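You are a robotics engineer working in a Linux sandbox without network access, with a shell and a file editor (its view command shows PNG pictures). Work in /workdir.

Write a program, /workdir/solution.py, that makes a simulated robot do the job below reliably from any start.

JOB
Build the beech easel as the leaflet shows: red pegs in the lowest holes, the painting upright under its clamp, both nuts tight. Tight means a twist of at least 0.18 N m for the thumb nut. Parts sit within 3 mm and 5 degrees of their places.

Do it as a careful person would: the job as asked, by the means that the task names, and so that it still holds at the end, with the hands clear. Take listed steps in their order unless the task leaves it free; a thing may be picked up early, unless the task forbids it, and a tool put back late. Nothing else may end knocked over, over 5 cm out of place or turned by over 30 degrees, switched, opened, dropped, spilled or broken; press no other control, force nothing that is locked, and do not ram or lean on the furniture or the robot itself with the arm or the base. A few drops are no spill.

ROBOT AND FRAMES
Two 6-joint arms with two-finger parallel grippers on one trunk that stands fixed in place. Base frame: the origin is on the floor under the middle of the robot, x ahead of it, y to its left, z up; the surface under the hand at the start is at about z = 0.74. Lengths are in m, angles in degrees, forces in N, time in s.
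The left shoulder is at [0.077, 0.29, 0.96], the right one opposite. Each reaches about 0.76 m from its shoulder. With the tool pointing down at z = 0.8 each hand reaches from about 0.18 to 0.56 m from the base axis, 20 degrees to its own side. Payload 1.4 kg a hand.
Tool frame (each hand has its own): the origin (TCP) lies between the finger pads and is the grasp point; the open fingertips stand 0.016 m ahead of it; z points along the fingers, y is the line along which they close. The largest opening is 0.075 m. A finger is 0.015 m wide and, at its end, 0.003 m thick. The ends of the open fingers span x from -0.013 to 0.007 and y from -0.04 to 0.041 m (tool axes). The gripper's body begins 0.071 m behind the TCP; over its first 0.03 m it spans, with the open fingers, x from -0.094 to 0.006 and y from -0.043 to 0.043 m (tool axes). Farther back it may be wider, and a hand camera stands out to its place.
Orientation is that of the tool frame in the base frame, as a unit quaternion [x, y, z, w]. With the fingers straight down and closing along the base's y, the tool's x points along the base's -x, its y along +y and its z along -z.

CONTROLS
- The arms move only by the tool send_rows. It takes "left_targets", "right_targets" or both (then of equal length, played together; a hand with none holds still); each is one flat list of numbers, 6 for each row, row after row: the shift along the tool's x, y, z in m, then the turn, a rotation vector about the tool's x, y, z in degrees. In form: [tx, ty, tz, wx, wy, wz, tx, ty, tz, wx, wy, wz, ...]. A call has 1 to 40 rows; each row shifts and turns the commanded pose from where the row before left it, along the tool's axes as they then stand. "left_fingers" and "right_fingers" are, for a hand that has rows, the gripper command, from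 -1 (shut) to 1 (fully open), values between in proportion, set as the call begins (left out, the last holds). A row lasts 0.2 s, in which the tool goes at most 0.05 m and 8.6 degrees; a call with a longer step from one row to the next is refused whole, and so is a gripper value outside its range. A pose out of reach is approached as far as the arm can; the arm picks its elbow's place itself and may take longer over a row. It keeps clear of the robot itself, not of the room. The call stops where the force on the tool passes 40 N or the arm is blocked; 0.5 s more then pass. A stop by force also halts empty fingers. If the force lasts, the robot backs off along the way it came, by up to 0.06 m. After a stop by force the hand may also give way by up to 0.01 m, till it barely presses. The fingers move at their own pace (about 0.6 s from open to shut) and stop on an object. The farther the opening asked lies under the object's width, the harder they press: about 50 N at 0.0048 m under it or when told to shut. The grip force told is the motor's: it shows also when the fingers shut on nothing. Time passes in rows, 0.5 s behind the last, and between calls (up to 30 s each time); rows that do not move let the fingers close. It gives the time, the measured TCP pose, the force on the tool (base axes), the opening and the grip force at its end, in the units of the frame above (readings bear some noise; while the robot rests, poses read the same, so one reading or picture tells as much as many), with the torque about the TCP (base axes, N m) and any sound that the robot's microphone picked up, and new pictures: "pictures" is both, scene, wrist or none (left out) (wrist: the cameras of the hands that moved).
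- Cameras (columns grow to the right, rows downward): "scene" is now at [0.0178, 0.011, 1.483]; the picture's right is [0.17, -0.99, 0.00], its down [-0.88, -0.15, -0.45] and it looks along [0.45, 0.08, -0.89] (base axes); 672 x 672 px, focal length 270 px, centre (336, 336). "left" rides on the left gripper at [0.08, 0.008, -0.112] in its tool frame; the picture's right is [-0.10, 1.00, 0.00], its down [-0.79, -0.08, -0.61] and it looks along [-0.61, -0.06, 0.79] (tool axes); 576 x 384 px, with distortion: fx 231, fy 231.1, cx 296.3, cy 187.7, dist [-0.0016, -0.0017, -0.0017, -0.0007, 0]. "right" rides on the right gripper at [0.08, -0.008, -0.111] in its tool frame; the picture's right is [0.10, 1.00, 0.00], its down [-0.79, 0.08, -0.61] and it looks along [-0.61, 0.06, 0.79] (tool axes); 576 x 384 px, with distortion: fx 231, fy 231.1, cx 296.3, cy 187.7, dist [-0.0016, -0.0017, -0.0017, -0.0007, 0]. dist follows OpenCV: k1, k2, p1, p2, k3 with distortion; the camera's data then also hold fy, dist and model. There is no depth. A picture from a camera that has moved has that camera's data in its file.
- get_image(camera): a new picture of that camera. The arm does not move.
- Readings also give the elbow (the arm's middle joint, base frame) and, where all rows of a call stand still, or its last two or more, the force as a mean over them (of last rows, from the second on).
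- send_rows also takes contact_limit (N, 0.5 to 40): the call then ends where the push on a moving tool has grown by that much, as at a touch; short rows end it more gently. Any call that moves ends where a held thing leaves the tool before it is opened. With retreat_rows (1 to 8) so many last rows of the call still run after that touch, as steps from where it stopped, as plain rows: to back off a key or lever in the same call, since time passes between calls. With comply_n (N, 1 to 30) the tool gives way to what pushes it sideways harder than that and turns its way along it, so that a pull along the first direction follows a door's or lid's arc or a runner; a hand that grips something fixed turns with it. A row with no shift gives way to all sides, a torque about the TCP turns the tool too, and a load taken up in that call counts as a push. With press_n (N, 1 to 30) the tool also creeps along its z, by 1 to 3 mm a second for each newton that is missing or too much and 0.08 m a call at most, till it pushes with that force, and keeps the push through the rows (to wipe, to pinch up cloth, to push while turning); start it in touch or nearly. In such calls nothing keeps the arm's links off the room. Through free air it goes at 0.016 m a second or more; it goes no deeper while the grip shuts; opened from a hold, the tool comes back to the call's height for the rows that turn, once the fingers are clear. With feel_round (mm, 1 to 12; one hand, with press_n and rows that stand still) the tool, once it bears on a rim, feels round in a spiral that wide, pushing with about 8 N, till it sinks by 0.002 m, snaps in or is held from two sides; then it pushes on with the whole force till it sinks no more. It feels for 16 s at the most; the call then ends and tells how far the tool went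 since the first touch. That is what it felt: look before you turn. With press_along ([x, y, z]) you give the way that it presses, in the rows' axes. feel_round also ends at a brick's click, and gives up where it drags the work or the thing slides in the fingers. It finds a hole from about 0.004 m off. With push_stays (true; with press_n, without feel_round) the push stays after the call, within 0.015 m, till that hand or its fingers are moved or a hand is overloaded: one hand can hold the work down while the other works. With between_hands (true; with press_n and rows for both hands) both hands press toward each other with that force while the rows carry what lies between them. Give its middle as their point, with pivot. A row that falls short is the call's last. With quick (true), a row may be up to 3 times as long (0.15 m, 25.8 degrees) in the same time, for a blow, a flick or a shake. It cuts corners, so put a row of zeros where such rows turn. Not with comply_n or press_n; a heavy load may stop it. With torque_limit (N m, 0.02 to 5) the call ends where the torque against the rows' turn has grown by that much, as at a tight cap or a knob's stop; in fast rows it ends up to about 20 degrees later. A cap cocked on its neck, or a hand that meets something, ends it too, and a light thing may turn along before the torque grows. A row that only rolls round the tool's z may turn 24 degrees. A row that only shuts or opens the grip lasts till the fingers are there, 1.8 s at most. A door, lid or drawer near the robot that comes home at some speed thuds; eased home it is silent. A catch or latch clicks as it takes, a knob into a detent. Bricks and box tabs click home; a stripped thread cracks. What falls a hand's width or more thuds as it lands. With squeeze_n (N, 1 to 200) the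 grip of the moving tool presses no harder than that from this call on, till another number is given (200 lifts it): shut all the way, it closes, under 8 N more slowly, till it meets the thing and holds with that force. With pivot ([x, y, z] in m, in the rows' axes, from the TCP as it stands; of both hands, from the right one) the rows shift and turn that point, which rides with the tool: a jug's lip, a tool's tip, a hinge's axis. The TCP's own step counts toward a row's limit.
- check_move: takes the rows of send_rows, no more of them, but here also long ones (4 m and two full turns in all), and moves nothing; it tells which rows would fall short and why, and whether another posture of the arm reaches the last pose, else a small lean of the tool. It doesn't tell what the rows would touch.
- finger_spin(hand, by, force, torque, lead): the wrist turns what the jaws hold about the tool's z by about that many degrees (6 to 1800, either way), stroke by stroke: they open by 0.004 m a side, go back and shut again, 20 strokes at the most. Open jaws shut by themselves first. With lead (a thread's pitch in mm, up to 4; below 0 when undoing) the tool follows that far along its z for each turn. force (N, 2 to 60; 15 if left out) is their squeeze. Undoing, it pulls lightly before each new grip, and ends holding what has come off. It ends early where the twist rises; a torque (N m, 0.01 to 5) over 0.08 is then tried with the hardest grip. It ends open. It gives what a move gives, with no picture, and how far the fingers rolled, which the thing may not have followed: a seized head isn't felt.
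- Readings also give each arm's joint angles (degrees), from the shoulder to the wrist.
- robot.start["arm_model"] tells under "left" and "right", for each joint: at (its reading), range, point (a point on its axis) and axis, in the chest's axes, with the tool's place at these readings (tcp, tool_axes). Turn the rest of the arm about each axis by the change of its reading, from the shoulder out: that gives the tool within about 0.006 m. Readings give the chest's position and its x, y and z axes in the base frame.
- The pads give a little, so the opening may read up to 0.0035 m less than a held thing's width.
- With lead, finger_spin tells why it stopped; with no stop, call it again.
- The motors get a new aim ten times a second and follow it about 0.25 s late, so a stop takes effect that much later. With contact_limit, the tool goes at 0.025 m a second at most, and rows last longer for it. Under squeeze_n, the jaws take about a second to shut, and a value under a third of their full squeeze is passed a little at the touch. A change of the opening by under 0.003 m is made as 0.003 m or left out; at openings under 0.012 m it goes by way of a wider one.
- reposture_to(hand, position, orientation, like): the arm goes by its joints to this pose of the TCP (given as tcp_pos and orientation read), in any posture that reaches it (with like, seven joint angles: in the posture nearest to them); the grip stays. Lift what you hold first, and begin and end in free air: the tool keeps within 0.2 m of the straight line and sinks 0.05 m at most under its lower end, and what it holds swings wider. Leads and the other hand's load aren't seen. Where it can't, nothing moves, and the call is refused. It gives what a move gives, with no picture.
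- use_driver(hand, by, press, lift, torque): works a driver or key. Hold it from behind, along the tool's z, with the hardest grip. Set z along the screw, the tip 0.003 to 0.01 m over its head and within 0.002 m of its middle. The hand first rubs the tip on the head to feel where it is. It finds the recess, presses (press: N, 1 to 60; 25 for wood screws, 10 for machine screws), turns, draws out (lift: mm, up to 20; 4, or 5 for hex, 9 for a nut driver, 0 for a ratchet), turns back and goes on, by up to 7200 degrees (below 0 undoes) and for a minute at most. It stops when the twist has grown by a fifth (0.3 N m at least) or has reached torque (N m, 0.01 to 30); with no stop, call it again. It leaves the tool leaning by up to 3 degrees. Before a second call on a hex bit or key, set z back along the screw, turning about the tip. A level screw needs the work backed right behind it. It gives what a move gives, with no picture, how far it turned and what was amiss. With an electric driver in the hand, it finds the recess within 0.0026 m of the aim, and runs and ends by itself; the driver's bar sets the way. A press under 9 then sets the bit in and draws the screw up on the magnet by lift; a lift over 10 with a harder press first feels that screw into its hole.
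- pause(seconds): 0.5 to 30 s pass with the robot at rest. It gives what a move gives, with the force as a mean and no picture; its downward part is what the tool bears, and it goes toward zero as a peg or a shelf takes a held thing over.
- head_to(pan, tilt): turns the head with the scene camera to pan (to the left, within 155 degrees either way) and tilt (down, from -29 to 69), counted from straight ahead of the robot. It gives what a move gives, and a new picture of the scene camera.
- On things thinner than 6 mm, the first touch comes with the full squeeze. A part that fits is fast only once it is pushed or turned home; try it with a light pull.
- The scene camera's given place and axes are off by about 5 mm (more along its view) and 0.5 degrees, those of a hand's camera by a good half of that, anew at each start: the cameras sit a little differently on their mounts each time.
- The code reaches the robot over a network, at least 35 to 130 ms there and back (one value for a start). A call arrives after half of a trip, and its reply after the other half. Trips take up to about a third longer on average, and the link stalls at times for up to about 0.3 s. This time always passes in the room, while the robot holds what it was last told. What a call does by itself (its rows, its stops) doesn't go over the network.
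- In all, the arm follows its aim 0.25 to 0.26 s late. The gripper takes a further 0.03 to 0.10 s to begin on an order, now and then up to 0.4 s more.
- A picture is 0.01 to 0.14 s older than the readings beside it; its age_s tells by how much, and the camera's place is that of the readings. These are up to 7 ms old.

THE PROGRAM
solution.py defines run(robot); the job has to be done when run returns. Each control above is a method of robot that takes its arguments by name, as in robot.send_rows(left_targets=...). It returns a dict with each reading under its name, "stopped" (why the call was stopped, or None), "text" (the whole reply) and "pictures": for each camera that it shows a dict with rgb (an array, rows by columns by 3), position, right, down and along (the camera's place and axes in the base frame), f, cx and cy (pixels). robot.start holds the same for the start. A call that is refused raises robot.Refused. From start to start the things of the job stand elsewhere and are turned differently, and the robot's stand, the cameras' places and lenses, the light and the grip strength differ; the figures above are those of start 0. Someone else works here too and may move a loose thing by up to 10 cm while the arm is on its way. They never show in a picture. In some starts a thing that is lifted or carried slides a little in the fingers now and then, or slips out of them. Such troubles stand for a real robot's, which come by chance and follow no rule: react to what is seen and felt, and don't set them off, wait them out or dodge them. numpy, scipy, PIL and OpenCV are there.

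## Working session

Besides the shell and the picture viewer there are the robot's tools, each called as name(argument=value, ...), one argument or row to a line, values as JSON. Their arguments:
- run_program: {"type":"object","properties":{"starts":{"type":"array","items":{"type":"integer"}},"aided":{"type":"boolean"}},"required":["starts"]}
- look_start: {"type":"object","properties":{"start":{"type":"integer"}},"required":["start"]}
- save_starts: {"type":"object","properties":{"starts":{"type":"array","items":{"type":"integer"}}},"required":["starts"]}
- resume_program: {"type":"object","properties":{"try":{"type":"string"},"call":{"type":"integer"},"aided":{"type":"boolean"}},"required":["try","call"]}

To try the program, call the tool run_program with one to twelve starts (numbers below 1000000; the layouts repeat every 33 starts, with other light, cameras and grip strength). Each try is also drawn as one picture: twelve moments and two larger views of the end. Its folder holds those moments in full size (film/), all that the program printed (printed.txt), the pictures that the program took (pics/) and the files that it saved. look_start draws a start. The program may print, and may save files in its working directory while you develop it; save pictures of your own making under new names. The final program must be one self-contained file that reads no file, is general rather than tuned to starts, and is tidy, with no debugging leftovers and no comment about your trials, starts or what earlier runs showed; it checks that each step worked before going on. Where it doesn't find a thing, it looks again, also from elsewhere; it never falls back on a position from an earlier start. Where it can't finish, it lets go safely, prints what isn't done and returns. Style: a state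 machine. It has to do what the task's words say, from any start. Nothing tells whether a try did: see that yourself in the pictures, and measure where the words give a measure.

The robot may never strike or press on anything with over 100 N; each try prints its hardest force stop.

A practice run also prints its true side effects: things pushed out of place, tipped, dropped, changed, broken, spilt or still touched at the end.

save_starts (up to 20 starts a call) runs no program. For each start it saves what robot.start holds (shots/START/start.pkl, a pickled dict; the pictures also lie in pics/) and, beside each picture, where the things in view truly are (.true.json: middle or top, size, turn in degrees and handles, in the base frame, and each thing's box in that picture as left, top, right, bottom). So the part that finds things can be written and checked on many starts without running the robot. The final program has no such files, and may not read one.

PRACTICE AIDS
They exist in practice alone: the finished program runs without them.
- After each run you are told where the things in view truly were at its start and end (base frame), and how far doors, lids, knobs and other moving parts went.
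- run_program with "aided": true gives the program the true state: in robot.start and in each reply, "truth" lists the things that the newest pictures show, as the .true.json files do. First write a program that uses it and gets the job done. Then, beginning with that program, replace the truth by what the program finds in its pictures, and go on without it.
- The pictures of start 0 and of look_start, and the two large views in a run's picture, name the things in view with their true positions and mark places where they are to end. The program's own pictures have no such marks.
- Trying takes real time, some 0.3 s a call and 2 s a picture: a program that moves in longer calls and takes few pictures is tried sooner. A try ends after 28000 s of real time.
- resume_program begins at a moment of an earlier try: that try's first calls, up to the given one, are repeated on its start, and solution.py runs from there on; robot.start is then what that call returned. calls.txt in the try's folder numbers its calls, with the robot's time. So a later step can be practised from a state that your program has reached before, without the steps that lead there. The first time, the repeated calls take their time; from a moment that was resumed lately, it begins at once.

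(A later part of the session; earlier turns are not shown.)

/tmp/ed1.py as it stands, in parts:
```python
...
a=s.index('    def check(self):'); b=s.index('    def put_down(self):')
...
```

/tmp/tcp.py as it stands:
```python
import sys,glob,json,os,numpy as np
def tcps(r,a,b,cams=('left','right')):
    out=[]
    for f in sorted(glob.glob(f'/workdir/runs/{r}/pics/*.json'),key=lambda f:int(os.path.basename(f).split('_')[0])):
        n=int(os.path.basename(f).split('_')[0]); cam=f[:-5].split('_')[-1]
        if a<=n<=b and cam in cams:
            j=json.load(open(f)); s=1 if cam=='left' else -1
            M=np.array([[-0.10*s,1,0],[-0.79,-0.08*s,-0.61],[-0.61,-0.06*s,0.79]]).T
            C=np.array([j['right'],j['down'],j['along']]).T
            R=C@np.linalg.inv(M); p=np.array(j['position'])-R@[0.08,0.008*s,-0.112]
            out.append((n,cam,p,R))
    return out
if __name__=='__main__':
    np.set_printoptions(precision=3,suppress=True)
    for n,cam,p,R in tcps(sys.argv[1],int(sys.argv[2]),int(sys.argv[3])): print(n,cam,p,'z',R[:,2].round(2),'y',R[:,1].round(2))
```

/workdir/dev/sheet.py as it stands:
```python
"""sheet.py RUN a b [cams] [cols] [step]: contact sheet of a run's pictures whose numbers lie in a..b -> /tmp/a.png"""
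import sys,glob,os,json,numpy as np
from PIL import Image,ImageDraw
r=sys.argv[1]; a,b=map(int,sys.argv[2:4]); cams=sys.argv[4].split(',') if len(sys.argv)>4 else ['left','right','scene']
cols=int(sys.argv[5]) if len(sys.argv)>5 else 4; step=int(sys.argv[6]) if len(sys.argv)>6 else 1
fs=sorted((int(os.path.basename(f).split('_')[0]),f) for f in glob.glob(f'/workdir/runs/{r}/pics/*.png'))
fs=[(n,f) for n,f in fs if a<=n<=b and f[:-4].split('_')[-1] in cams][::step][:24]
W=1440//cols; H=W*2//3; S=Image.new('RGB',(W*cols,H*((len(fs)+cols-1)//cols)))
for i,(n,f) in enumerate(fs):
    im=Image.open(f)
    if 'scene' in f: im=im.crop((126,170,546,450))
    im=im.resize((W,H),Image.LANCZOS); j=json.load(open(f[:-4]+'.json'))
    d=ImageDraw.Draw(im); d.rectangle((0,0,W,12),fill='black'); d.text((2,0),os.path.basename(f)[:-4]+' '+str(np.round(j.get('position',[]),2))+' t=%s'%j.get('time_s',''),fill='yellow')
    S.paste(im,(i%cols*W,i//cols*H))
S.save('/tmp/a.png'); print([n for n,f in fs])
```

```bash
cd /workdir; python3 /tmp/tcp.py 051_start75 313 350; python3 - <<'E'
from PIL import Image
S=Image.new('RGB',(1500,1000))
for i,(n,c,box) in enumerate([(320,'left',(170,0,420,250)),(333,'left',(170,0,420,250)),(335,'left',(170,0,420,250)),(319,'right',(170,0,420,250)),(332,'right',(170,0,420,250)),(334,'right',(170,0,420,250))]):
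    S.paste(Image.open(f'/workdir/runs/051_start75/pics/{n}_{c}.png').crop(box).resize((500,500),Image.LANCZOS),(i%3*500,i//3*500))
S.save('/tmp/a.png')
E
grep -h -o ".\{100\}out of reach.\{200\}" runs/0[45]*/out.txt | head -5; sed -n 1,121p dev/routes.py
```

```text
313 right [0.308 0.04  0.796] z [-0.25  0.14 -0.96] y [0.45 0.89 0.01]
314 right [ 0.396 -0.167  0.89 ] z [ 0.49  0.73 -0.47] y [-0.75  0.63  0.19]
317 left [ 0.342 -0.051  0.82 ] z [ 0.25 -0.91 -0.33] y [-0.02  0.33 -0.94]
319 right [ 0.397 -0.169  0.851] z [ 0.51  0.71 -0.48] y [-0.74  0.64  0.17]
320 left [ 0.342 -0.052  0.82 ] z [ 0.25 -0.91 -0.33] y [-0.02  0.33 -0.94]
332 right [ 0.392 -0.164  0.835] z [ 0.6   0.72 -0.36] y [-0.76  0.64  0.  ]
333 left [ 0.343 -0.052  0.822] z [ 0.25 -0.91 -0.33] y [-0.02  0.33 -0.94]
334 right [ 0.38  -0.166  0.823] z [ 0.61  0.72 -0.34] y [-0.76  0.64 -0.02]
335 left [ 0.343 -0.052  0.822] z [ 0.25 -0.91 -0.33] y [-0.02  0.33 -0.94]
338 right [ 0.362 -0.188  0.833] z [ 0.6   0.72 -0.35] y [-0.76  0.64 -0.01]
339 left [ 0.343 -0.052  0.822] z [ 0.25 -0.91 -0.32] y [-0.02  0.33 -0.94]
349 right [ 0.383 -0.167  0.826] z [ 0.62  0.7  -0.37] y [-0.76  0.64 -0.05]


# ---------------------------------------------------------------- ways into the seats
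# A tight joint is entered tilted: one corner is dipped in beside its place, slid to the wall, sunk and righted.
# Offsets from the seat are in mm and tilts are rotation vectors, both in the easel's axes.

X, Y, NIL = np.array([1.0, 0, 0]), np.array([0, 1.0, 0]), np.zeros(3)


@dataclass
class Step:
    """Where a corner is to go. Along `wall` it meets a wall on the way, which may yield with the whole easel.

    A fine step is checked by a look and set again; a dip is made by the shoulder alone, so that it stays in line.
    With `press` (N) the part bears on a rim and is wiped along it to the wall.
    """
    offset: np.ndarray
    tilt: np.ndarray = (0, 0, 0)
    wall: np.ndarray = (0, 0, 0)
    tries: int = 2
    press: float = 0.0
    fine: bool = False
    dip: bool = False


@dataclass
class Stage:
    """Steps of a corner, the first touching nothing, that are to take the part's mouths, or it alone, below a height."""
    corner: np.ndarray
    steps: list
    below: float
    alone: bool = False


def hook(rim, width, toward, tilt, offset=NIL, lean=NIL, press=2.5, pull=2.5):
    """The steps that set the high edge of a tilted joint on the rim and wipe it on till it drops in at the wall."""
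    dip, roll = width * abs(math.sin(math.radians(tilt))), np.cross(UP, toward * tilt)
    return [Step(offset - 4.5 * toward + UP * (rim + dip + 2), lean + roll),
            Step(offset + pull * toward + UP * (rim - 0.5), lean + roll, toward, press=press),
            Step(offset + toward + UP * (rim - 6), lean + 0.5 * roll, toward, tries=1)]


def foot_route(side):
    across = hook(28, 24, side * X, 8, 6 * Y, -9 * X) + [Step((0, 5.5, 20), -8 * X, tries=1)]
    along = hook(13.9, 29, -Y, -8)
    return [Stage(np.array([-12 * side, 38.7, 0]), across, 23.5), Stage(np.array([0, 38.7, 0]), along, 10.5)]


def rail_route(side):
    near = hook(24.5, 25, side * X, -7, -10 * Y)[:2] + [Step((side, -10, 19), -6.5 * side * Y, side * X, tries=1)]
    far = [Step((-4.5 * side, -9, 30.5), -6 * side * Y), Step((-4.5 * side, -9, 26), -5 * side * Y, tries=1),
           Step((3 * side, -9, 24), -5 * side * Y, side * X, press=1.5),
           Step((side, -9, 18), -side * Y, side * X, tries=1), Step((0, -8, 13), 1.5 * side * Y, tries=1)]
    back = hook(12.2, 16, Y, 10, pull=4) + [Step((0, 0.5, 3), tries=1)]
    return [Stage(np.array([-43.4 * side, 0, 0]), near, 22.5, alone=True),
            Stage(np.array([68.6 * side, 0, 0]), far, 21.5, alone=True), Stage(np.array([0, -8, 12.3]), back, 8)]


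def upright_route(x, y):
    tilt = np.cross(12 * x * X + 9 * y * Y, -UP)
    steps = [Step((-2.7 * x, -3 * y, 24), tilt), Step((-2.7 * x, -3 * y, 19.7), tilt, tries=3),
             Step((3 * x, -1.5 * y, 19.7), tilt, x * X), Step((1.2 * x, 4.5 * y, 19.5), tilt, y * Y),
             Step((3 * x, 2.5 * y, 16), 0.6 * tilt, x * X + y * Y), Step((1.5 * x, 1.5 * y, 11), 0.15 * tilt, tries=1)]
    return [Stage(np.array([6 * x, 9 * y, -21]), steps, 16.5)]


def peg_route(toward, aside=NIL):
    """The peg keeps advancing, so that it stays in touch while the easel gives way and centres itself on it."""
    tilt = np.cross(24 * toward, Y)
    steps = [Step(aside - 3.3 * toward - 24 * Y, tilt, tries=4, fine=True), Step(aside - 3.3 * toward - 19 * Y, tilt),
             Step(aside - toward - 17.3 * Y, tilt, tries=1), Step(aside + 1.2 * toward - 16.3 * Y, tilt, tries=1),
             Step(1.2 * toward - 14.5 * Y, 0.55 * tilt, tries=1), Step(0.5 * toward - 11.5 * Y, 0.1 * tilt, tries=1)]
    return [Stage(22 * Y + 3.7 * toward, steps, 17)]


def nut_route(aside):
    return [Stage(NIL, [Step(aside + 12.2 * UP, tries=4, fine=True), Step(aside + 4 * UP, dip=True)], 7.6)]


HOME = {'painting': Step((1.2, 5, 0), 2 * X), 'clamp': Step((0, -1.5, 0))}


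def straight_route(kind):
    way, rim, aside = kind.way_in, kind.entry / MM, HOME.get(kind.name, Step(NIL)).offset * X
    ledges = [(rim, 14), (rim - 21.8, 9)] if kind.name in ('ledge', 'clamp') else [(rim, min(rim, 8))]
    return [Stage(kind.mouth / MM, [Step(aside - way * (top + 2.5), tries=4, fine=kind.name == 'painting'),
                                    Step(aside - way * (top - depth), tries=1)], top - 0.55 * depth) for top, depth in ledges]


@functools.cache
def routes_of(name, seat):
    """The routes into a seat, each a list of stages."""
    signs = list(itertools.product((1, -1), repeat=2))
    if name == 'foot':
        return [foot_route(side) for side in (1, -1)]
    if name == 'dipper rail':
        return [rail_route(side) for side in (1, -1)]
    if name == 'upright':
        return [upright_route(*sign) for sign in signs]
    if name == 'peg':
        return [peg_route(UP, aside * X) for aside in (0, 1, -1)] + [peg_route(X), peg_route(-X)]
    if name == 'nut':
        return [nut_route(aside) for aside in (NIL, NIL, *apply(rz(np.array([0, 120, 240, 60, 180, 300])), 1.2 * X))]
    return [straight_route(KINDS[name])]


def displacement(seat, corner, step):
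    """The motion, in the easel's frame, from a seat to a step of a route."""
    tilt = about(apply(seat, corner * MM), twisted(np.r_[NIL, np.radians(step.tilt)]))
    return at(np.array(step.offset) * MM) @ tilt


@functools.cache
def tilts_of(name, seat):
    """For each route into a seat, the motions to those of its steps that differ in tilt; for a nut, a long stroke."""
    T = KINDS[name].seats[seat]
    if name == 'nut':
        return [about(T[:3, 3], rz(np.arange(-90, -161, -35)))]
    return [np.array(list({tuple(np.round(np.divide(step.tilt, 8))): displacement(T, stage.corner, step)
                           for stage in route[::-1] for step in stage.steps[::-1]}.values())[::-1])
            for route in routes_of(name, seat)]
```

View /tmp/a.png

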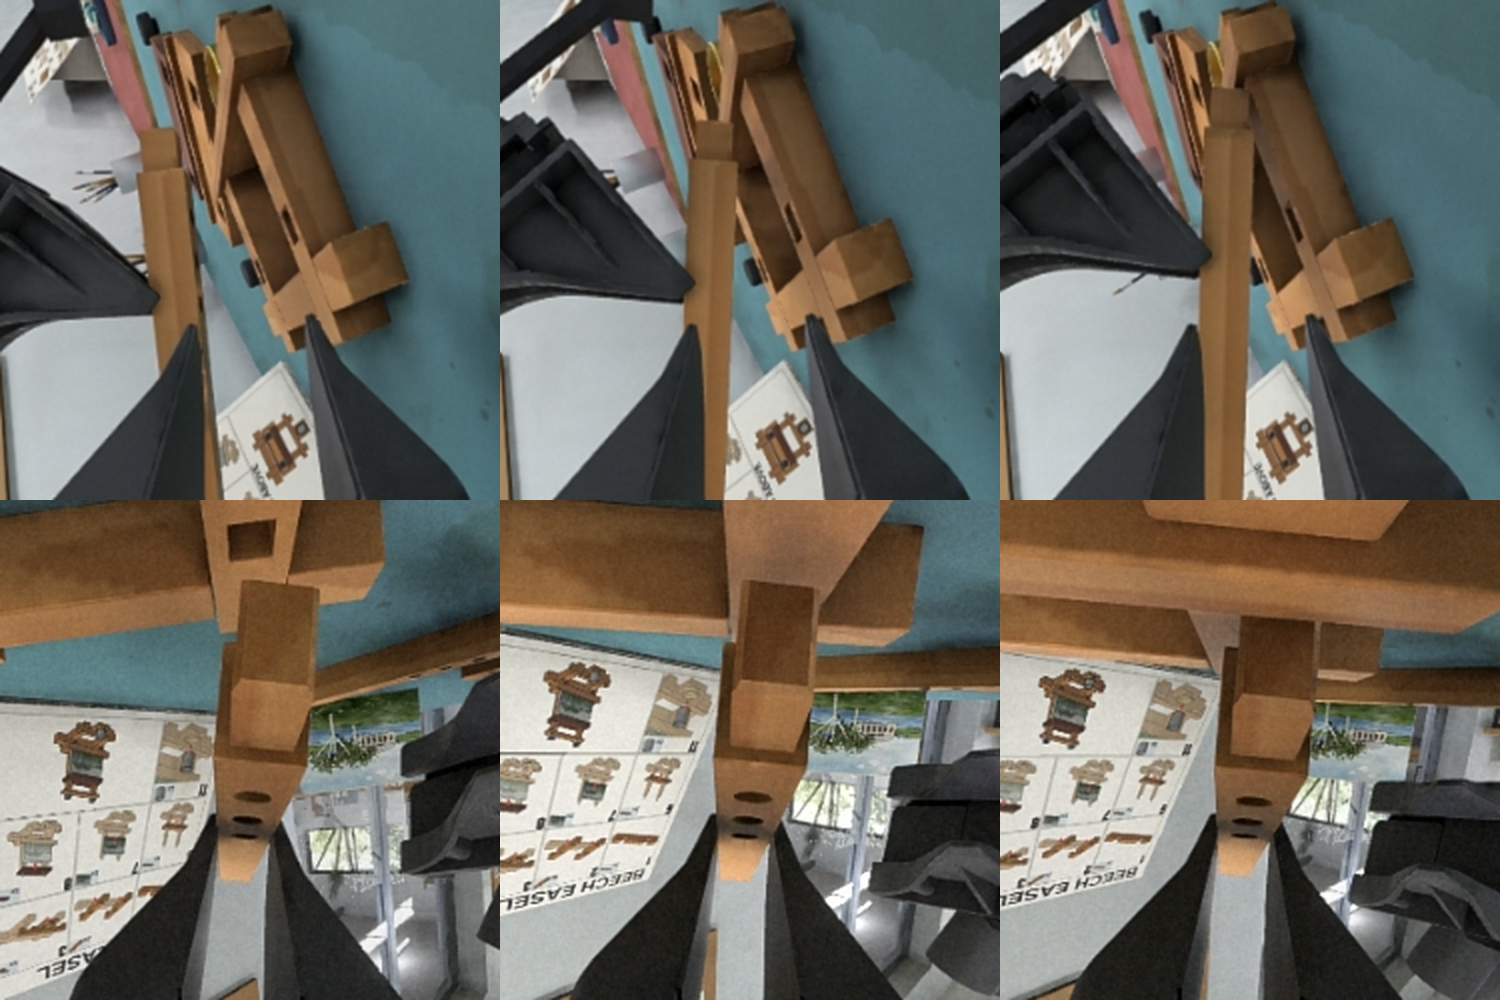

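```bash
cd /workdir; python3 /tmp/tcp.py 051_start88 1150 1600 | grep right | awk 'NR%2==0' | cut -c1-90 | head -60;  python3 dev/sheet.py 051_start88 0 1600 scene 4 1
```

```text
1170 right [ 0.394 -0.152  1.003] z [ 0.04  0.05 -1.  ] y [-0.69 -0.72 -0.07]
1199 right [ 0.395 -0.15   1.002] z [ 0.03  0.06 -1.  ] y [-0.62 -0.77 -0.07]
1229 right [ 0.394 -0.15   1.002] z [ 0.03  0.06 -1.  ] y [-0.66 -0.74 -0.07]
1252 right [ 0.407 -0.316  0.801] z [ 0.73  0.62 -0.3 ] y [0.35 0.05 0.93]
1259 right [ 0.444 -0.277  0.8  ] z [ 0.72  0.63 -0.3 ] y [0.33 0.07 0.94]
1262 right [ 0.425 -0.307  0.804] z [ 0.69  0.66 -0.31] y [0.34 0.09 0.93]
1275 right [ 0.455 -0.261  0.805] z [ 0.66  0.7  -0.29] y [0.31 0.09 0.94]
1282 right [ 0.345 -0.242  0.809] z [ 0.6   0.65 -0.47] y [0.26 0.4  0.87]
1290 right [ 0.373 -0.204  0.801] z [ 0.6   0.66 -0.46] y [0.24 0.39 0.88]
1293 right [ 0.36  -0.218  0.8  ] z [ 0.64  0.61 -0.46] y [0.27 0.38 0.88]
1302 right [ 0.374 -0.192  0.801] z [ 0.64  0.62 -0.46] y [0.27 0.38 0.88]
1311 right [ 0.228 -0.306  0.822] z [-0.59  0.03 -0.81] y [-0.01  0.99  0.04]
1316 right [ 0.221 -0.314  0.823] z [-0.58  0.2  -0.79] y [0.25 0.96 0.05]
1320 right [ 0.22  -0.314  0.823] z [-0.58  0.2  -0.79] y [0.26 0.96 0.06]
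1325 right [ 0.206 -0.308  0.79 ] z [-0.57  0.19 -0.8 ] y [0.26 0.96 0.05]
1330 right [ 0.254 -0.341  0.781] z [ 0.06  0.59 -0.81] y [ 0.99 -0.    0.07]
1333 right [ 0.256 -0.294  0.79 ] z [ 0.05 -0.24 -0.97] y [0.99 0.03 0.04]
1339 right [ 0.507 -0.22   1.05 ] z [ 0.32  0.22 -0.92] y [-0.65  0.75 -0.05]
1349 right [ 0.495 -0.222  1.02 ] z [ 0.29  0.23 -0.93] y [-0.67  0.73 -0.03]
1358 right [ 0.492 -0.223  1.008] z [ 0.15  0.26 -0.95] y [-0.9   0.43 -0.03]
1374 right [ 0.497 -0.222  1.012] z [ 0.16  0.27 -0.95] y [-0.91  0.4  -0.04]
1387 right [ 0.499 -0.222  1.011] z [ 0.16  0.27 -0.95] y [-0.92  0.38 -0.05]
1403 right [ 0.496 -0.222  1.013] z [ 0.17  0.26 -0.95] y [-0.88  0.47 -0.03]
1416 right [ 0.498 -0.222  1.01 ] z [ 0.17  0.26 -0.95] y [-0.88  0.46 -0.03]
1428 right [ 0.498 -0.222  1.011] z [ 0.17  0.27 -0.95] y [-0.89  0.45 -0.04]
1442 right [ 0.502 -0.221  1.012] z [ 0.18  0.27 -0.95] y [-0.9   0.42 -0.05]
1459 right [ 0.507 -0.219  1.014] z [ 0.19  0.28 -0.94] y [-0.91  0.39 -0.06]
1483 right [ 0.52  -0.223  1.045] z [ 0.29  0.28 -0.92] y [-0.9   0.4  -0.16]
1500 right [ 0.533 -0.22   1.055] z [ 0.34  0.29 -0.9 ] y [-0.89  0.4  -0.21]
1504 right [ 0.454 -0.28   0.796] z [ 0.7   0.68 -0.23] y [0.1  0.23 0.96]
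1511 right [ 0.452 -0.284  0.798] z [ 0.68  0.7  -0.23] y [0.08 0.23 0.96]
1519 right [ 0.459 -0.277  0.797] z [ 0.67  0.68 -0.31] y [0.33 0.11 0.93]
1525 right [ 0.455 -0.282  0.798] z [ 0.66  0.69 -0.31] y [0.32 0.11 0.93]
1532 right [ 0.372 -0.211  0.801] z [ 0.62  0.64 -0.46] y [0.25 0.39 0.88]
1537 right [ 0.363 -0.207  0.8  ] z [ 0.65  0.6  -0.46] y [0.29 0.37 0.88]
1545 right [ 0.374 -0.2    0.802] z [ 0.66  0.6  -0.45] y [0.27 0.37 0.88]
1550 right [ 0.365 -0.201  0.802] z [ 0.67  0.59 -0.45] y [0.28 0.36 0.88]
1573 right [ 0.26  -0.102  0.917] z [-0.08 -0.04 -1.  ] y [-0.72  0.68  0.03]
[0, 7, 20, 1314, 1318, 1562, 1578, 1579, 1580, 1581, 1582, 1583, 1584, 1585, 1586, 1587]
```

View /tmp/a.png

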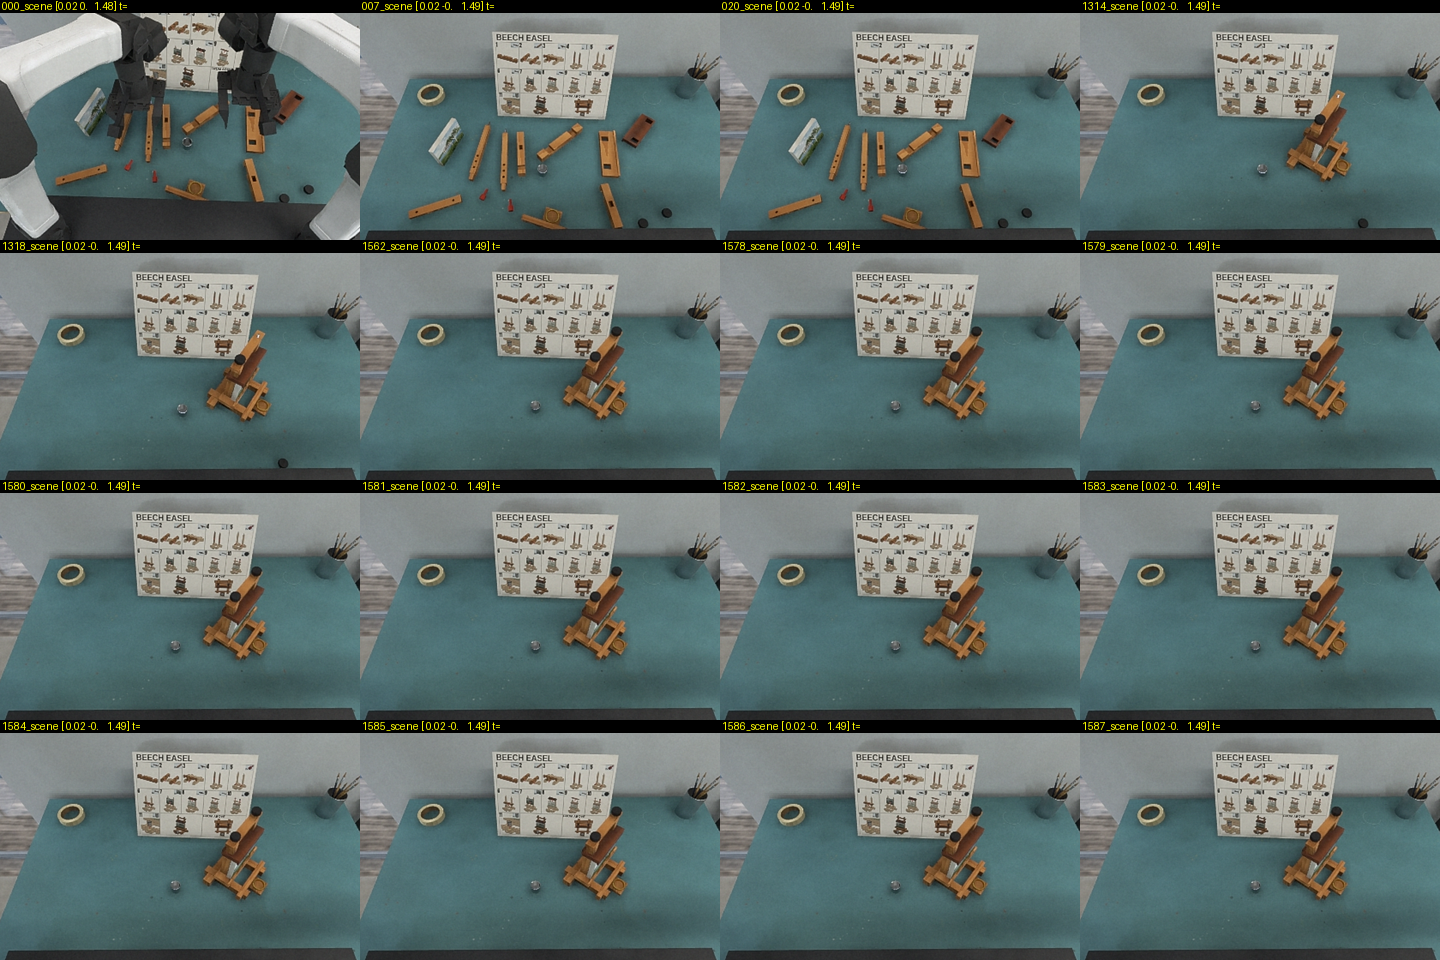

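```bash
cd /workdir; python3 /tmp/tcp.py 051_start88 1425 1600 | cut -c1-90 | sed -n '1,22p;40,70p';  python3 dev/sheet.py 051_start88 1426 1503 left,right 4 1; cp /tmp/a.png /tmp/b.png;  python3 dev/sheet.py 051_start88 1545 1577 left,right 4 1
```

```text
1428 right [ 0.498 -0.222  1.011] z [ 0.17  0.27 -0.95] y [-0.89  0.45 -0.04]
1429 left [ 0.416 -0.049  1.115] z [ 0.5  -0.75 -0.44] y [ 0.49 -0.17  0.85]
1434 right [ 0.499 -0.222  1.01 ] z [ 0.17  0.27 -0.95] y [-0.89  0.44 -0.04]
1435 left [ 0.416 -0.049  1.115] z [ 0.5  -0.75 -0.44] y [ 0.49 -0.17  0.85]
1442 right [ 0.502 -0.221  1.012] z [ 0.18  0.27 -0.95] y [-0.9   0.42 -0.05]
1443 left [ 0.416 -0.05   1.115] z [ 0.5  -0.75 -0.44] y [ 0.49 -0.17  0.85]
1450 right [ 0.503 -0.221  1.011] z [ 0.17  0.27 -0.95] y [-0.9   0.41 -0.05]
1451 left [ 0.416 -0.05   1.115] z [ 0.5  -0.75 -0.44] y [ 0.49 -0.17  0.85]
1459 right [ 0.507 -0.219  1.014] z [ 0.19  0.28 -0.94] y [-0.91  0.39 -0.06]
1460 left [ 0.416 -0.05   1.116] z [ 0.5  -0.75 -0.44] y [ 0.49 -0.17  0.85]
1469 right [ 0.486 -0.224  1.038] z [ 0.2   0.28 -0.94] y [-0.91  0.39 -0.08]
1483 right [ 0.52  -0.223  1.045] z [ 0.29  0.28 -0.92] y [-0.9   0.4  -0.16]
1497 right [ 0.532 -0.22   1.052] z [ 0.33  0.29 -0.9 ] y [-0.89  0.4  -0.2 ]
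1500 right [ 0.533 -0.22   1.055] z [ 0.34  0.29 -0.9 ] y [-0.89  0.4  -0.21]
1502 right [ 0.431 -0.298  0.801] z [ 0.69  0.68 -0.23] y [0.11 0.21 0.97]
1504 right [ 0.454 -0.28   0.796] z [ 0.7   0.68 -0.23] y [0.1  0.23 0.96]
1509 right [ 0.462 -0.265  0.8  ] z [ 0.7   0.69 -0.22] y [0.08 0.23 0.97]
1511 right [ 0.452 -0.284  0.798] z [ 0.68  0.7  -0.23] y [0.08 0.23 0.96]
1512 right [ 0.437 -0.3    0.802] z [ 0.67  0.68 -0.31] y [0.33 0.11 0.93]
1515 left [ 0.487 -0.172  0.824] z [ 0.12 -0.84 -0.54] y [-0.56  0.39 -0.73]
1516 left [ 0.486 -0.17   0.801] z [ 0.11 -0.84 -0.54] y [-0.56  0.39 -0.72]
1519 right [ 0.459 -0.277  0.797] z [ 0.67  0.68 -0.31] y [0.33 0.11 0.93]
1569 left [0.33  0.222 0.915] z [-0.09  0.02 -1.  ] y [0.21 0.97 0.  ]
1570 left [0.477 0.182 0.92 ] z [ 0.13 -0.04 -0.99] y [ 0.21  0.97 -0.01]
1573 right [ 0.26  -0.102  0.917] z [-0.08 -0.04 -1.  ] y [-0.72  0.68  0.03]
1575 left [0.331 0.37  0.921] z [-0.08 -0.03 -1.  ] y [ 0.94  0.3  -0.08]
1576 left [0.333 0.368 0.917] z [-0.08 -0.02 -1.  ] y [-0.3   0.95  0.  ]
[1428, 1429, 1434, 1435, 1442, 1443, 1450, 1451, 1459, 1460, 1469, 1483, 1497, 1500, 1502]
[1545, 1548, 1550, 1554, 1555, 1563, 1566, 1568, 1569, 1570, 1573, 1575, 1576]
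```

View /tmp/b.png

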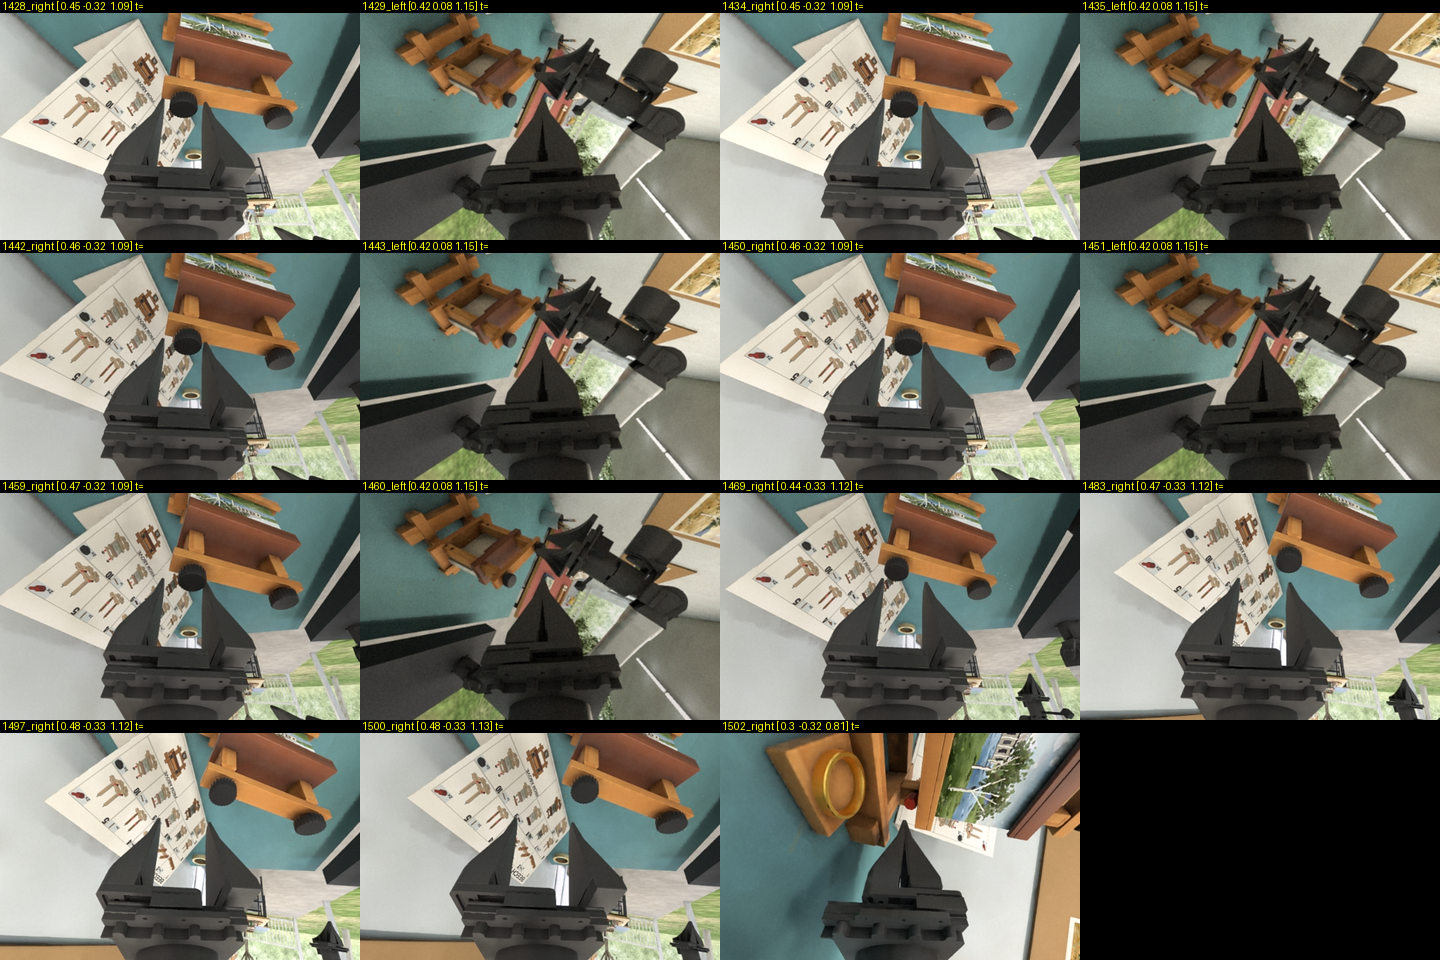

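View /tmp/a.png

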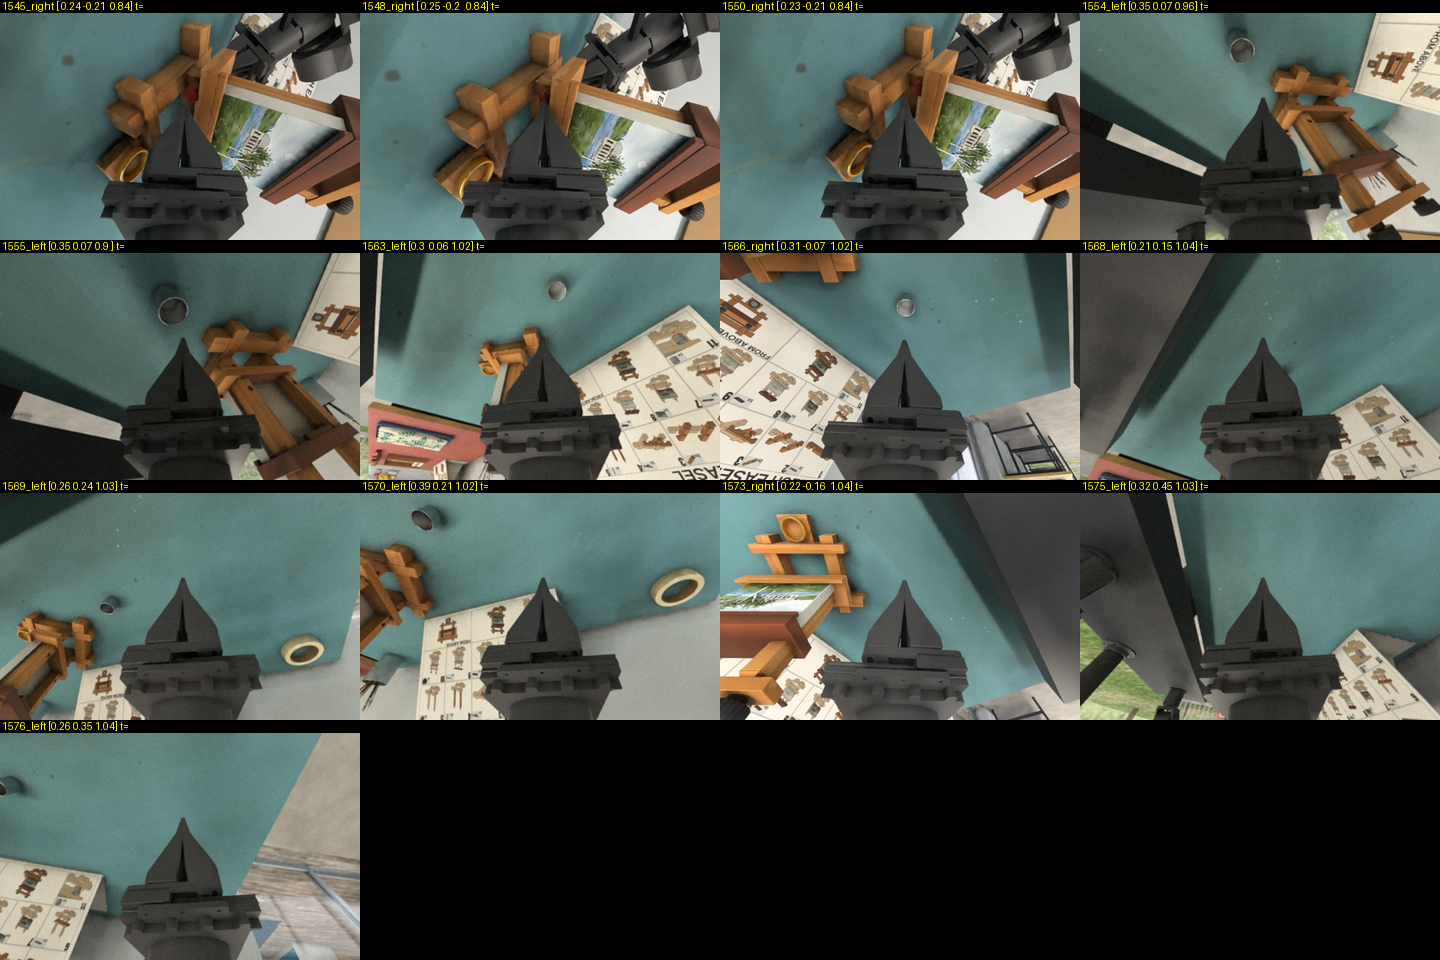

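```bash
cd /workdir; cat dev/t_plan.py dev/fake.py; cat dev/kin.py | sed -n 60,155p; python3 dev/sheet.py 051_start82 0 1164 scene 4 1; cp /tmp/a.png /tmp/b.png; python3 /tmp/tcp.py 051_start90 1280 1600 | cut -c1-90 | tail -42
```

```text
import os; os.environ['MODS']='head kin shapes parts eye belief space world grasps routes planner dbg'
from lib import *
import time,sys,lay,pickle
os.chdir('/workdir')
TAB=pickle.load(open('dev/tables.pkl','rb'))
def setup(s):
    st=pickle.load(open(f'shots/{s}/start.pkl','rb'))
    w=World(st); truth=lay.things(s); from_truth(w,truth)
    x0,x1,y0,y1=TAB[s]
    w.table=np.min([MAP[...,0]-x0,x0+0.68-MAP[...,0],MAP[...,1]-y0,y1-MAP[...,1]],0)
    lf=[t for t in truth if t['name']=='leaflet']
    c,yaw=(lf[0]['centre'],lf[0]['yaw']) if lf else ([max(x0+0.55,0.72),-0.06,0],-90)
    w.furniture.add(shift(c[0],c[1],TABLE_Z)@rz(yaw),np.array([[[-0.21,0.21],[-0.097,0.097],[0,0.09]],[[-0.21,0.21],[-0.045,0.097],[0.09,0.18]],[[-0.21,0.21],[0.007,0.097],[0.18,0.265]]]),'leaflet')
    for p in w.parts:
        if not p.found: p.lay(shift(0.3,-0.55)@resting(p.kind,upward_axis(p.kind.rest)),on_table(1,1))
    return w
def dry(s,seed=None):
    w=setup(s); P=Planner(w); t=time.time(); rng=np.random.default_rng(seed)
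    ok=P.choose_site(); ts=time.time()-t
    if not ok: print(s,'NO SITE'); return
    if seed is not None:
        for h in HANDS: w.belief.mean[w.tools[h].steady]=rng.normal(0,1,6)*np.radians([1.2,1.5,2,3,2,2])
    log=[]; T0=time.time()
    for kind in KINDS.values():
        n=0
        while P.open_seats(kind):
            t=time.time(); m=P.next_move(kind); dt=time.time()-t; n+=1
            if m is None or n>12:
                p=next(p for p in w.parts if p.kind is kind and p.loose()); seat=P.open_seats(kind)[0]
                log.append('FAIL %s%s'%(kind.name,p.middle()[:2].round(2)))
                p.fix(None,P.site@kind.seats[seat],on_table(1,1)); p.seat=seat; continue
            if m.seat is None: m.part.lay(m.target,on_table(1,1)); m.part.moves+=1; log.append('(%s%s%s)'%(m.part.kind.name[:2],m.hand[0].upper(),' rake' if m.raked else ' tw' if not m.part.kind.round and gap(m.swing,SAME)[1]>1 else ''))
            else:
                m.part.fix(None,P.easel()@m.target,on_table(1,1)); m.part.seat=m.seat; log.append('%s%s%.0f'%(kind.name[:2],m.hand[0].upper(),m.cost))
                if kind.name=='sill': w.sill.fix(None,P.site,on_table(1,1))
                if kind.name=='foot' and seed is not None:
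                    D=about(w.sill.middle(),rz(rng.normal(0,1.5)))@shift(*rng.normal(0,0.005,2))
                    for p in w.parts:
                        if p.seat is not None: p.fix(None,D@p.pose(),on_table(1,1))
            if dt>8: log[-1]+='[%.0fs]'%dt
    print(s,'site',P.site[:2,3].round(2),heading(P.site[:3,1]).round(),'%.0f+%.0fs'%(ts,time.time()-T0),len(log),' '.join(log),flush=True)
if __name__=='__main__':
    for s in sys.argv[1:]: dry(*map(int,s.split(':')))
"""A kinematic stand-in for the robot: only for catching Python errors in new states."""
from view import *
class Fake:
    class Refused(Exception): pass
    def __init__(s,b,r):
        s.b=b; s.n=0; L=RUN(r); s.pic={l[1]:unpack(l[3]) for l in L['looks'][:40]}; s.last=dict([l[3] for l in L['log'] if 'left_wrist_force' in l[3]][-1]); s.last['truth']=None
        for p in s.pic.values(): p['rgb']=p['rgb']*0+128
        s.q={h:b.world.tools[h].readings.copy() for h in HANDS}; s.open=dict(b.world.opening)
    def __getattr__(s,name):
        def f(**kw):
            s.n+=1; r=dict(s.last,stopped=None,text='',pictures=s.pic)
            for h in HANDS:
                if h+'_targets' in kw: s.q[h]=s.b.arms.aim[h]-Arms.SAG
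                if h+'_fingers' in kw:
                    m=s.b.move; s.open[h]=max((kw[h+'_fingers']+1)*0.0375,m.grasp.width if m and m.hand==h else 0)
                T=fk(h,s.q[h]); r[h+'_tcp_pos']=T[:3,3]; r[h+'_orientation']=Rotation.from_matrix(T[:3,:3]).as_quat(); r[h+'_joint angles']=np.insert(s.q[h],2,0); r[h+'_opening']=s.open[h]
            return r
        return f
def drive(b,r,steps):
    b.arms.robot=Fake(b,r); b.__class__=Dev; globals()['KEEP']=False
    import view; Dev.look.__globals__['KEEP']=False
    b.finder.check=lambda *a,**k:None
    for _ in range(steps):
        print('#%d'%b.arms.robot.n,b.state.__name__); b.step()
        if b.state is None: break
def apply(T, points):
    """Points (or one point) carried by a pose; a stack of poses gives a stack of results."""
    points = np.asarray(points, float)
    origin = T[..., :3, 3] if points.ndim == 1 else T[..., None, :3, 3]
    return points @ np.swapaxes(T[..., :3, :3], -1, -2) + origin


def twisted(step):
    return at(step[:3], cv2.Rodrigues(np.array(step[3:], float))[0])


def twist(A, B):
    """The step from pose A to pose B in A's axes."""
    D = inv(A) @ B
    return np.concatenate([D[..., :3, 3], Rotation.from_matrix(D[..., :3, :3]).as_rotvec()], -1)


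def gap(A, B):
    """Distance and angle between two poses."""
    cos = ((A[..., :3, :3] * B[..., :3, :3]).sum((-1, -2)) - 1) / 2
    return norm(A[..., :3, 3] - B[..., :3, 3]), np.degrees(np.arccos(np.clip(cos, -1, 1)))


def line(A, B, stride, swing=6.0):
    """Evenly spaced poses on the straight way from A to B, without A."""
    n = max(1, math.ceil(max(np.divide(gap(A, B), [stride, swing]))))
    step = twist(A, B)
    return np.array([A @ twisted(step * i / n) for i in range(1, n + 1)])


def about(point, T):
    """The motion T done about a point rather than about the origin."""
    return at(point) @ T @ at(np.negative(point))


def norm(v):
    return np.sqrt((v * v).sum(-1))


def unit(v):
    return v / (norm(v)[..., None] + 1e-12)


def heading(v):
    return np.degrees(np.arctan2(v[..., 1], v[..., 0]))


def link_frames(hand, q):
    """Frames behind the shoulder, the elbow and the three wrist joints, and the tool's."""
    s = SIDE[hand]
    T = at(SHOULDER[hand]) @ rz(-s * q[..., 0])
    frames = []
    for offset, joint in (((0.02, 0, 0), ry(q[..., 1])), ((0, 0, 0.264), ry(q[..., 2])),
                          ((-0.06, 0, 0.245), ry(q[..., 3])), ((0, 0, 0.074), rx(-s * q[..., 4])),
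                          ((0, 0, 0), ry(q[..., 5])), ((0.044, -0.1663 * s, 0), rx(90 * s))):
        joint[..., :3, 3] = offset
        T = T @ joint
        frames.append(T)
    return frames


def fk(hand, q):
    return link_frames(hand, q)[-1]


def ik(hand, T):
    """Joint angles for a tool pose; not a number where it is too far away."""
    s = SIDE[hand]
    wrist = T[..., :3, 3] - 0.044 * T[..., :3, 0] - 0.1663 * T[..., :3, 2] - SHOULDER[hand]
    azimuth = heading(wrist)
    M = rz(-azimuth) @ T @ rx(-90 * s)
    pitch = np.arctan2(-s * M[..., 0, 1], -s * M[..., 2, 1]) % (2 * math.pi)
    r, z = norm(wrist[..., :2]) - 0.02 - 0.074 * np.sin(pitch), wrist[..., 2] - 0.074 * np.cos(pitch)
    cos = (r * r + z * z - UPPER_ARM ** 2 - FOREARM ** 2) / (2 * UPPER_ARM * FOREARM)
    bend = np.arccos(np.where(np.abs(cos) <= 1, cos, np.nan))
    shoulder = np.arctan2(r, z) - np.arctan2(FOREARM * np.sin(bend), UPPER_ARM + FOREARM * np.cos(bend))
    elbow = bend + FOREARM_BEND
    return np.degrees(np.stack([-s * np.radians(azimuth), shoulder, elbow, pitch - shoulder - elbow,
                                np.arccos(np.clip(M[..., 1, 1], -1, 1)),
                                np.arctan2(-s * M[..., 1, 0], s * M[..., 1, 2])], -1))


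def joint_twists(hand, q):
    """What one radian of each joint does to the tool, as twists about the base's origin (6x6)."""
    s = SIDE[hand]
    F = link_frames(hand, q)
    axes = np.array([-s * UP, F[0][:3, 1], F[0][:3, 1], F[0][:3, 1], -s * F[2][:3, 0], F[4][:3, 1]])
    points = np.array([SHOULDER[hand]] + [F[i][:3, 3] for i in (0, 1, 2, 3, 3)])
    return np.vstack([np.cross(points, axes).T, axes.T])


def joint_margin(q):
    """How far the joints are from their stops, from a stretched elbow and from a folded wrist."""
    low, high = LIMITS[:, 0] + [60, 0, 6, 0, 12, 0], LIMITS[:, 1] - [60, 0, 0, 0, 12, 0]
    return np.nan_to_num(np.minimum(q - low, high - q).min(-1), nan=-99.0)

[0, 6, 31, 593, 1162, 1163, 1164]
1386 right [ 0.399 -0.199  0.781] z [ 0.65  0.66 -0.38] y [0.07 0.45 0.89]
1390 right [ 0.409 -0.18   0.791] z [ 0.65  0.68 -0.35] y [0.03 0.43 0.9 ]
1392 right [ 0.392 -0.189  0.781] z [ 0.74  0.57 -0.37] y [0.13 0.42 0.89]
1393 right [ 0.384 -0.201  0.795] z [ 0.57  0.62 -0.54] y [0.35 0.41 0.84]
1396 left [ 0.454 -0.112  0.82 ] z [ 0.12 -0.84 -0.54] y [-0.56  0.39 -0.72]
1397 left [ 0.453 -0.11   0.799] z [ 0.11 -0.84 -0.54] y [-0.56  0.39 -0.72]
1400 right [ 0.403 -0.181  0.785] z [ 0.58  0.62 -0.53] y [0.34 0.4  0.85]
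1404 right [ 0.402 -0.156  0.786] z [ 0.55  0.65 -0.53] y [0.35 0.39 0.84]
1406 right [ 0.395 -0.165  0.786] z [ 0.65  0.54 -0.53] y [0.39 0.36 0.84]
1412 right [ 0.388 -0.167  0.777] z [ 0.33  0.9  -0.3 ] y [-0.36 -0.17 -0.91]
1415 left [ 0.465 -0.099  0.817] z [ 0.01 -0.84 -0.54] y [-0.5   0.47 -0.72]
1416 left [ 0.466 -0.101  0.799] z [-0.   -0.84 -0.54] y [-0.5   0.47 -0.72]
1419 right [ 0.402 -0.159  0.791] z [ 0.34  0.9  -0.28] y [-0.32 -0.17 -0.93]
1425 right [ 0.405 -0.141  0.78 ] z [ 0.31  0.91 -0.29] y [-0.36 -0.17 -0.91]
1437 right [ 0.39 -0.15  0.78] z [ 0.4   0.84 -0.38] y [-0.41 -0.21 -0.88]
1440 left [ 0.477 -0.096  0.818] z [ 0.2  -0.82 -0.54] y [-0.14  0.52 -0.84]
1441 left [ 0.474 -0.095  0.798] z [ 0.2  -0.82 -0.54] y [-0.14  0.52 -0.84]
1444 right [ 0.402 -0.144  0.79 ] z [ 0.41  0.84 -0.36] y [-0.37 -0.21 -0.9 ]
1447 right [ 0.415 -0.126  0.786] z [ 0.39  0.84 -0.37] y [-0.38 -0.21 -0.9 ]
1449 right [ 0.394 -0.147  0.783] z [ 0.43  0.82 -0.38] y [-0.4  -0.2  -0.89]
1457 right [ 0.274 -0.152  0.853] z [ 0.01  0.32 -0.95] y [-1.   -0.   -0.01]
1458 right [ 0.271 -0.15   0.801] z [-0.    0.32 -0.95] y [-1.  0.  0.]
1462 right [ 0.277 -0.135  0.807] z [ 0.01  0.33 -0.95] y [-0.99 -0.   -0.01]
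1463 right [ 0.396 -0.22   0.792] z [ 0.24  0.21 -0.95] y [-0.69  0.71 -0.01]
1465 left [ 0.328 -0.081  0.815] z [ 0.24 -0.93 -0.29] y [ 0.06  0.31 -0.94]
1467 right [ 0.396 -0.219  0.8  ] z [ 0.24  0.22 -0.95] y [-0.69  0.72 -0.01]
1468 left [ 0.329 -0.081  0.816] z [ 0.24 -0.93 -0.29] y [ 0.06  0.31 -0.94]
1471 right [ 0.397 -0.219  0.789] z [ 0.26  0.22 -0.94] y [-0.68  0.72 -0.02]
1472 left [ 0.329 -0.082  0.816] z [ 0.24 -0.93 -0.29] y [ 0.07  0.31 -0.94]
1475 right [ 0.395 -0.222  0.796] z [ 0.27  0.24 -0.93] y [-0.69  0.72 -0.01]
1476 left [ 0.329 -0.082  0.817] z [ 0.24 -0.93 -0.28] y [ 0.07  0.31 -0.94]
1479 right [ 0.397 -0.22   0.788] z [ 0.29  0.25 -0.93] y [-0.69  0.72 -0.02]
1480 left [ 0.33  -0.082  0.817] z [ 0.24 -0.93 -0.28] y [ 0.07  0.31 -0.94]
1482 left [ 0.317 -0.123  0.868] z [ 0.48 -0.65 -0.59] y [0.86 0.23 0.45]
1484 right [ 0.396 -0.219  0.795] z [ 0.29  0.26 -0.92] y [-0.69  0.72 -0.01]
1485 left [ 0.317 -0.123  0.868] z [ 0.48 -0.65 -0.59] y [0.86 0.23 0.45]
1489 right [ 0.399 -0.216  0.783] z [ 0.31  0.27 -0.92] y [-0.69  0.72 -0.02]
1490 left [ 0.316 -0.123  0.868] z [ 0.48 -0.65 -0.59] y [0.86 0.23 0.45]
1491 right [ 0.399 -0.217  0.782] z [ 0.33  0.3  -0.9 ] y [-0.68  0.72 -0.01]
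1492 left [ 0.316 -0.123  0.867] z [ 0.48 -0.65 -0.59] y [0.86 0.23 0.45]
1495 right [ 0.392 -0.225  0.808] z [ 0.33  0.3  -0.9 ] y [-0.69  0.72 -0.02]
1496 left [ 0.316 -0.123  0.867] z [ 0.48 -0.65 -0.59] y [0.86 0.23 0.45]
```

View /tmp/b.png

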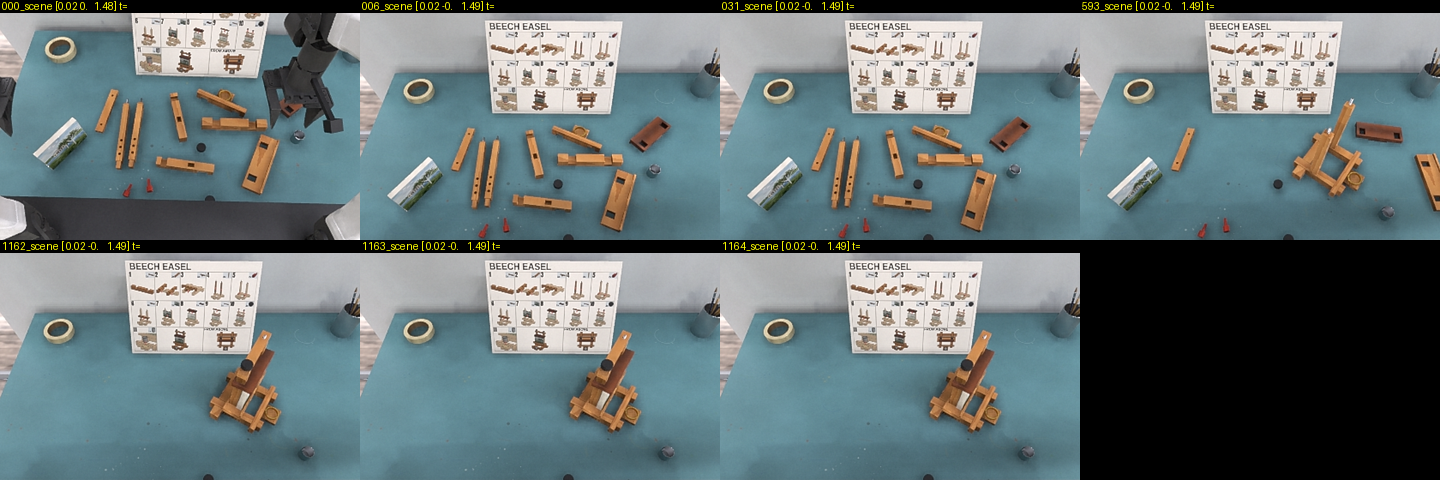

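save_starts(
  starts=[82,88,101,75,102,90],
)

```text
shots/82: start.pkl, pics/000_scene.true.json, pics/000_right.true.json, pics/000_left.true.json
shots/88: start.pkl, pics/000_scene.true.json, pics/000_right.true.json, pics/000_left.true.json
shots/101: start.pkl, pics/000_scene.true.json, pics/000_right.true.json, pics/000_left.true.json
shots/75: start.pkl, pics/000_scene.true.json, pics/000_right.true.json, pics/000_left.true.json
shots/102: start.pkl, pics/000_scene.true.json, pics/000_right.true.json, pics/000_left.true.json
shots/90: start.pkl, pics/000_scene.true.json, pics/000_right.true.json, pics/000_left.true.json
```

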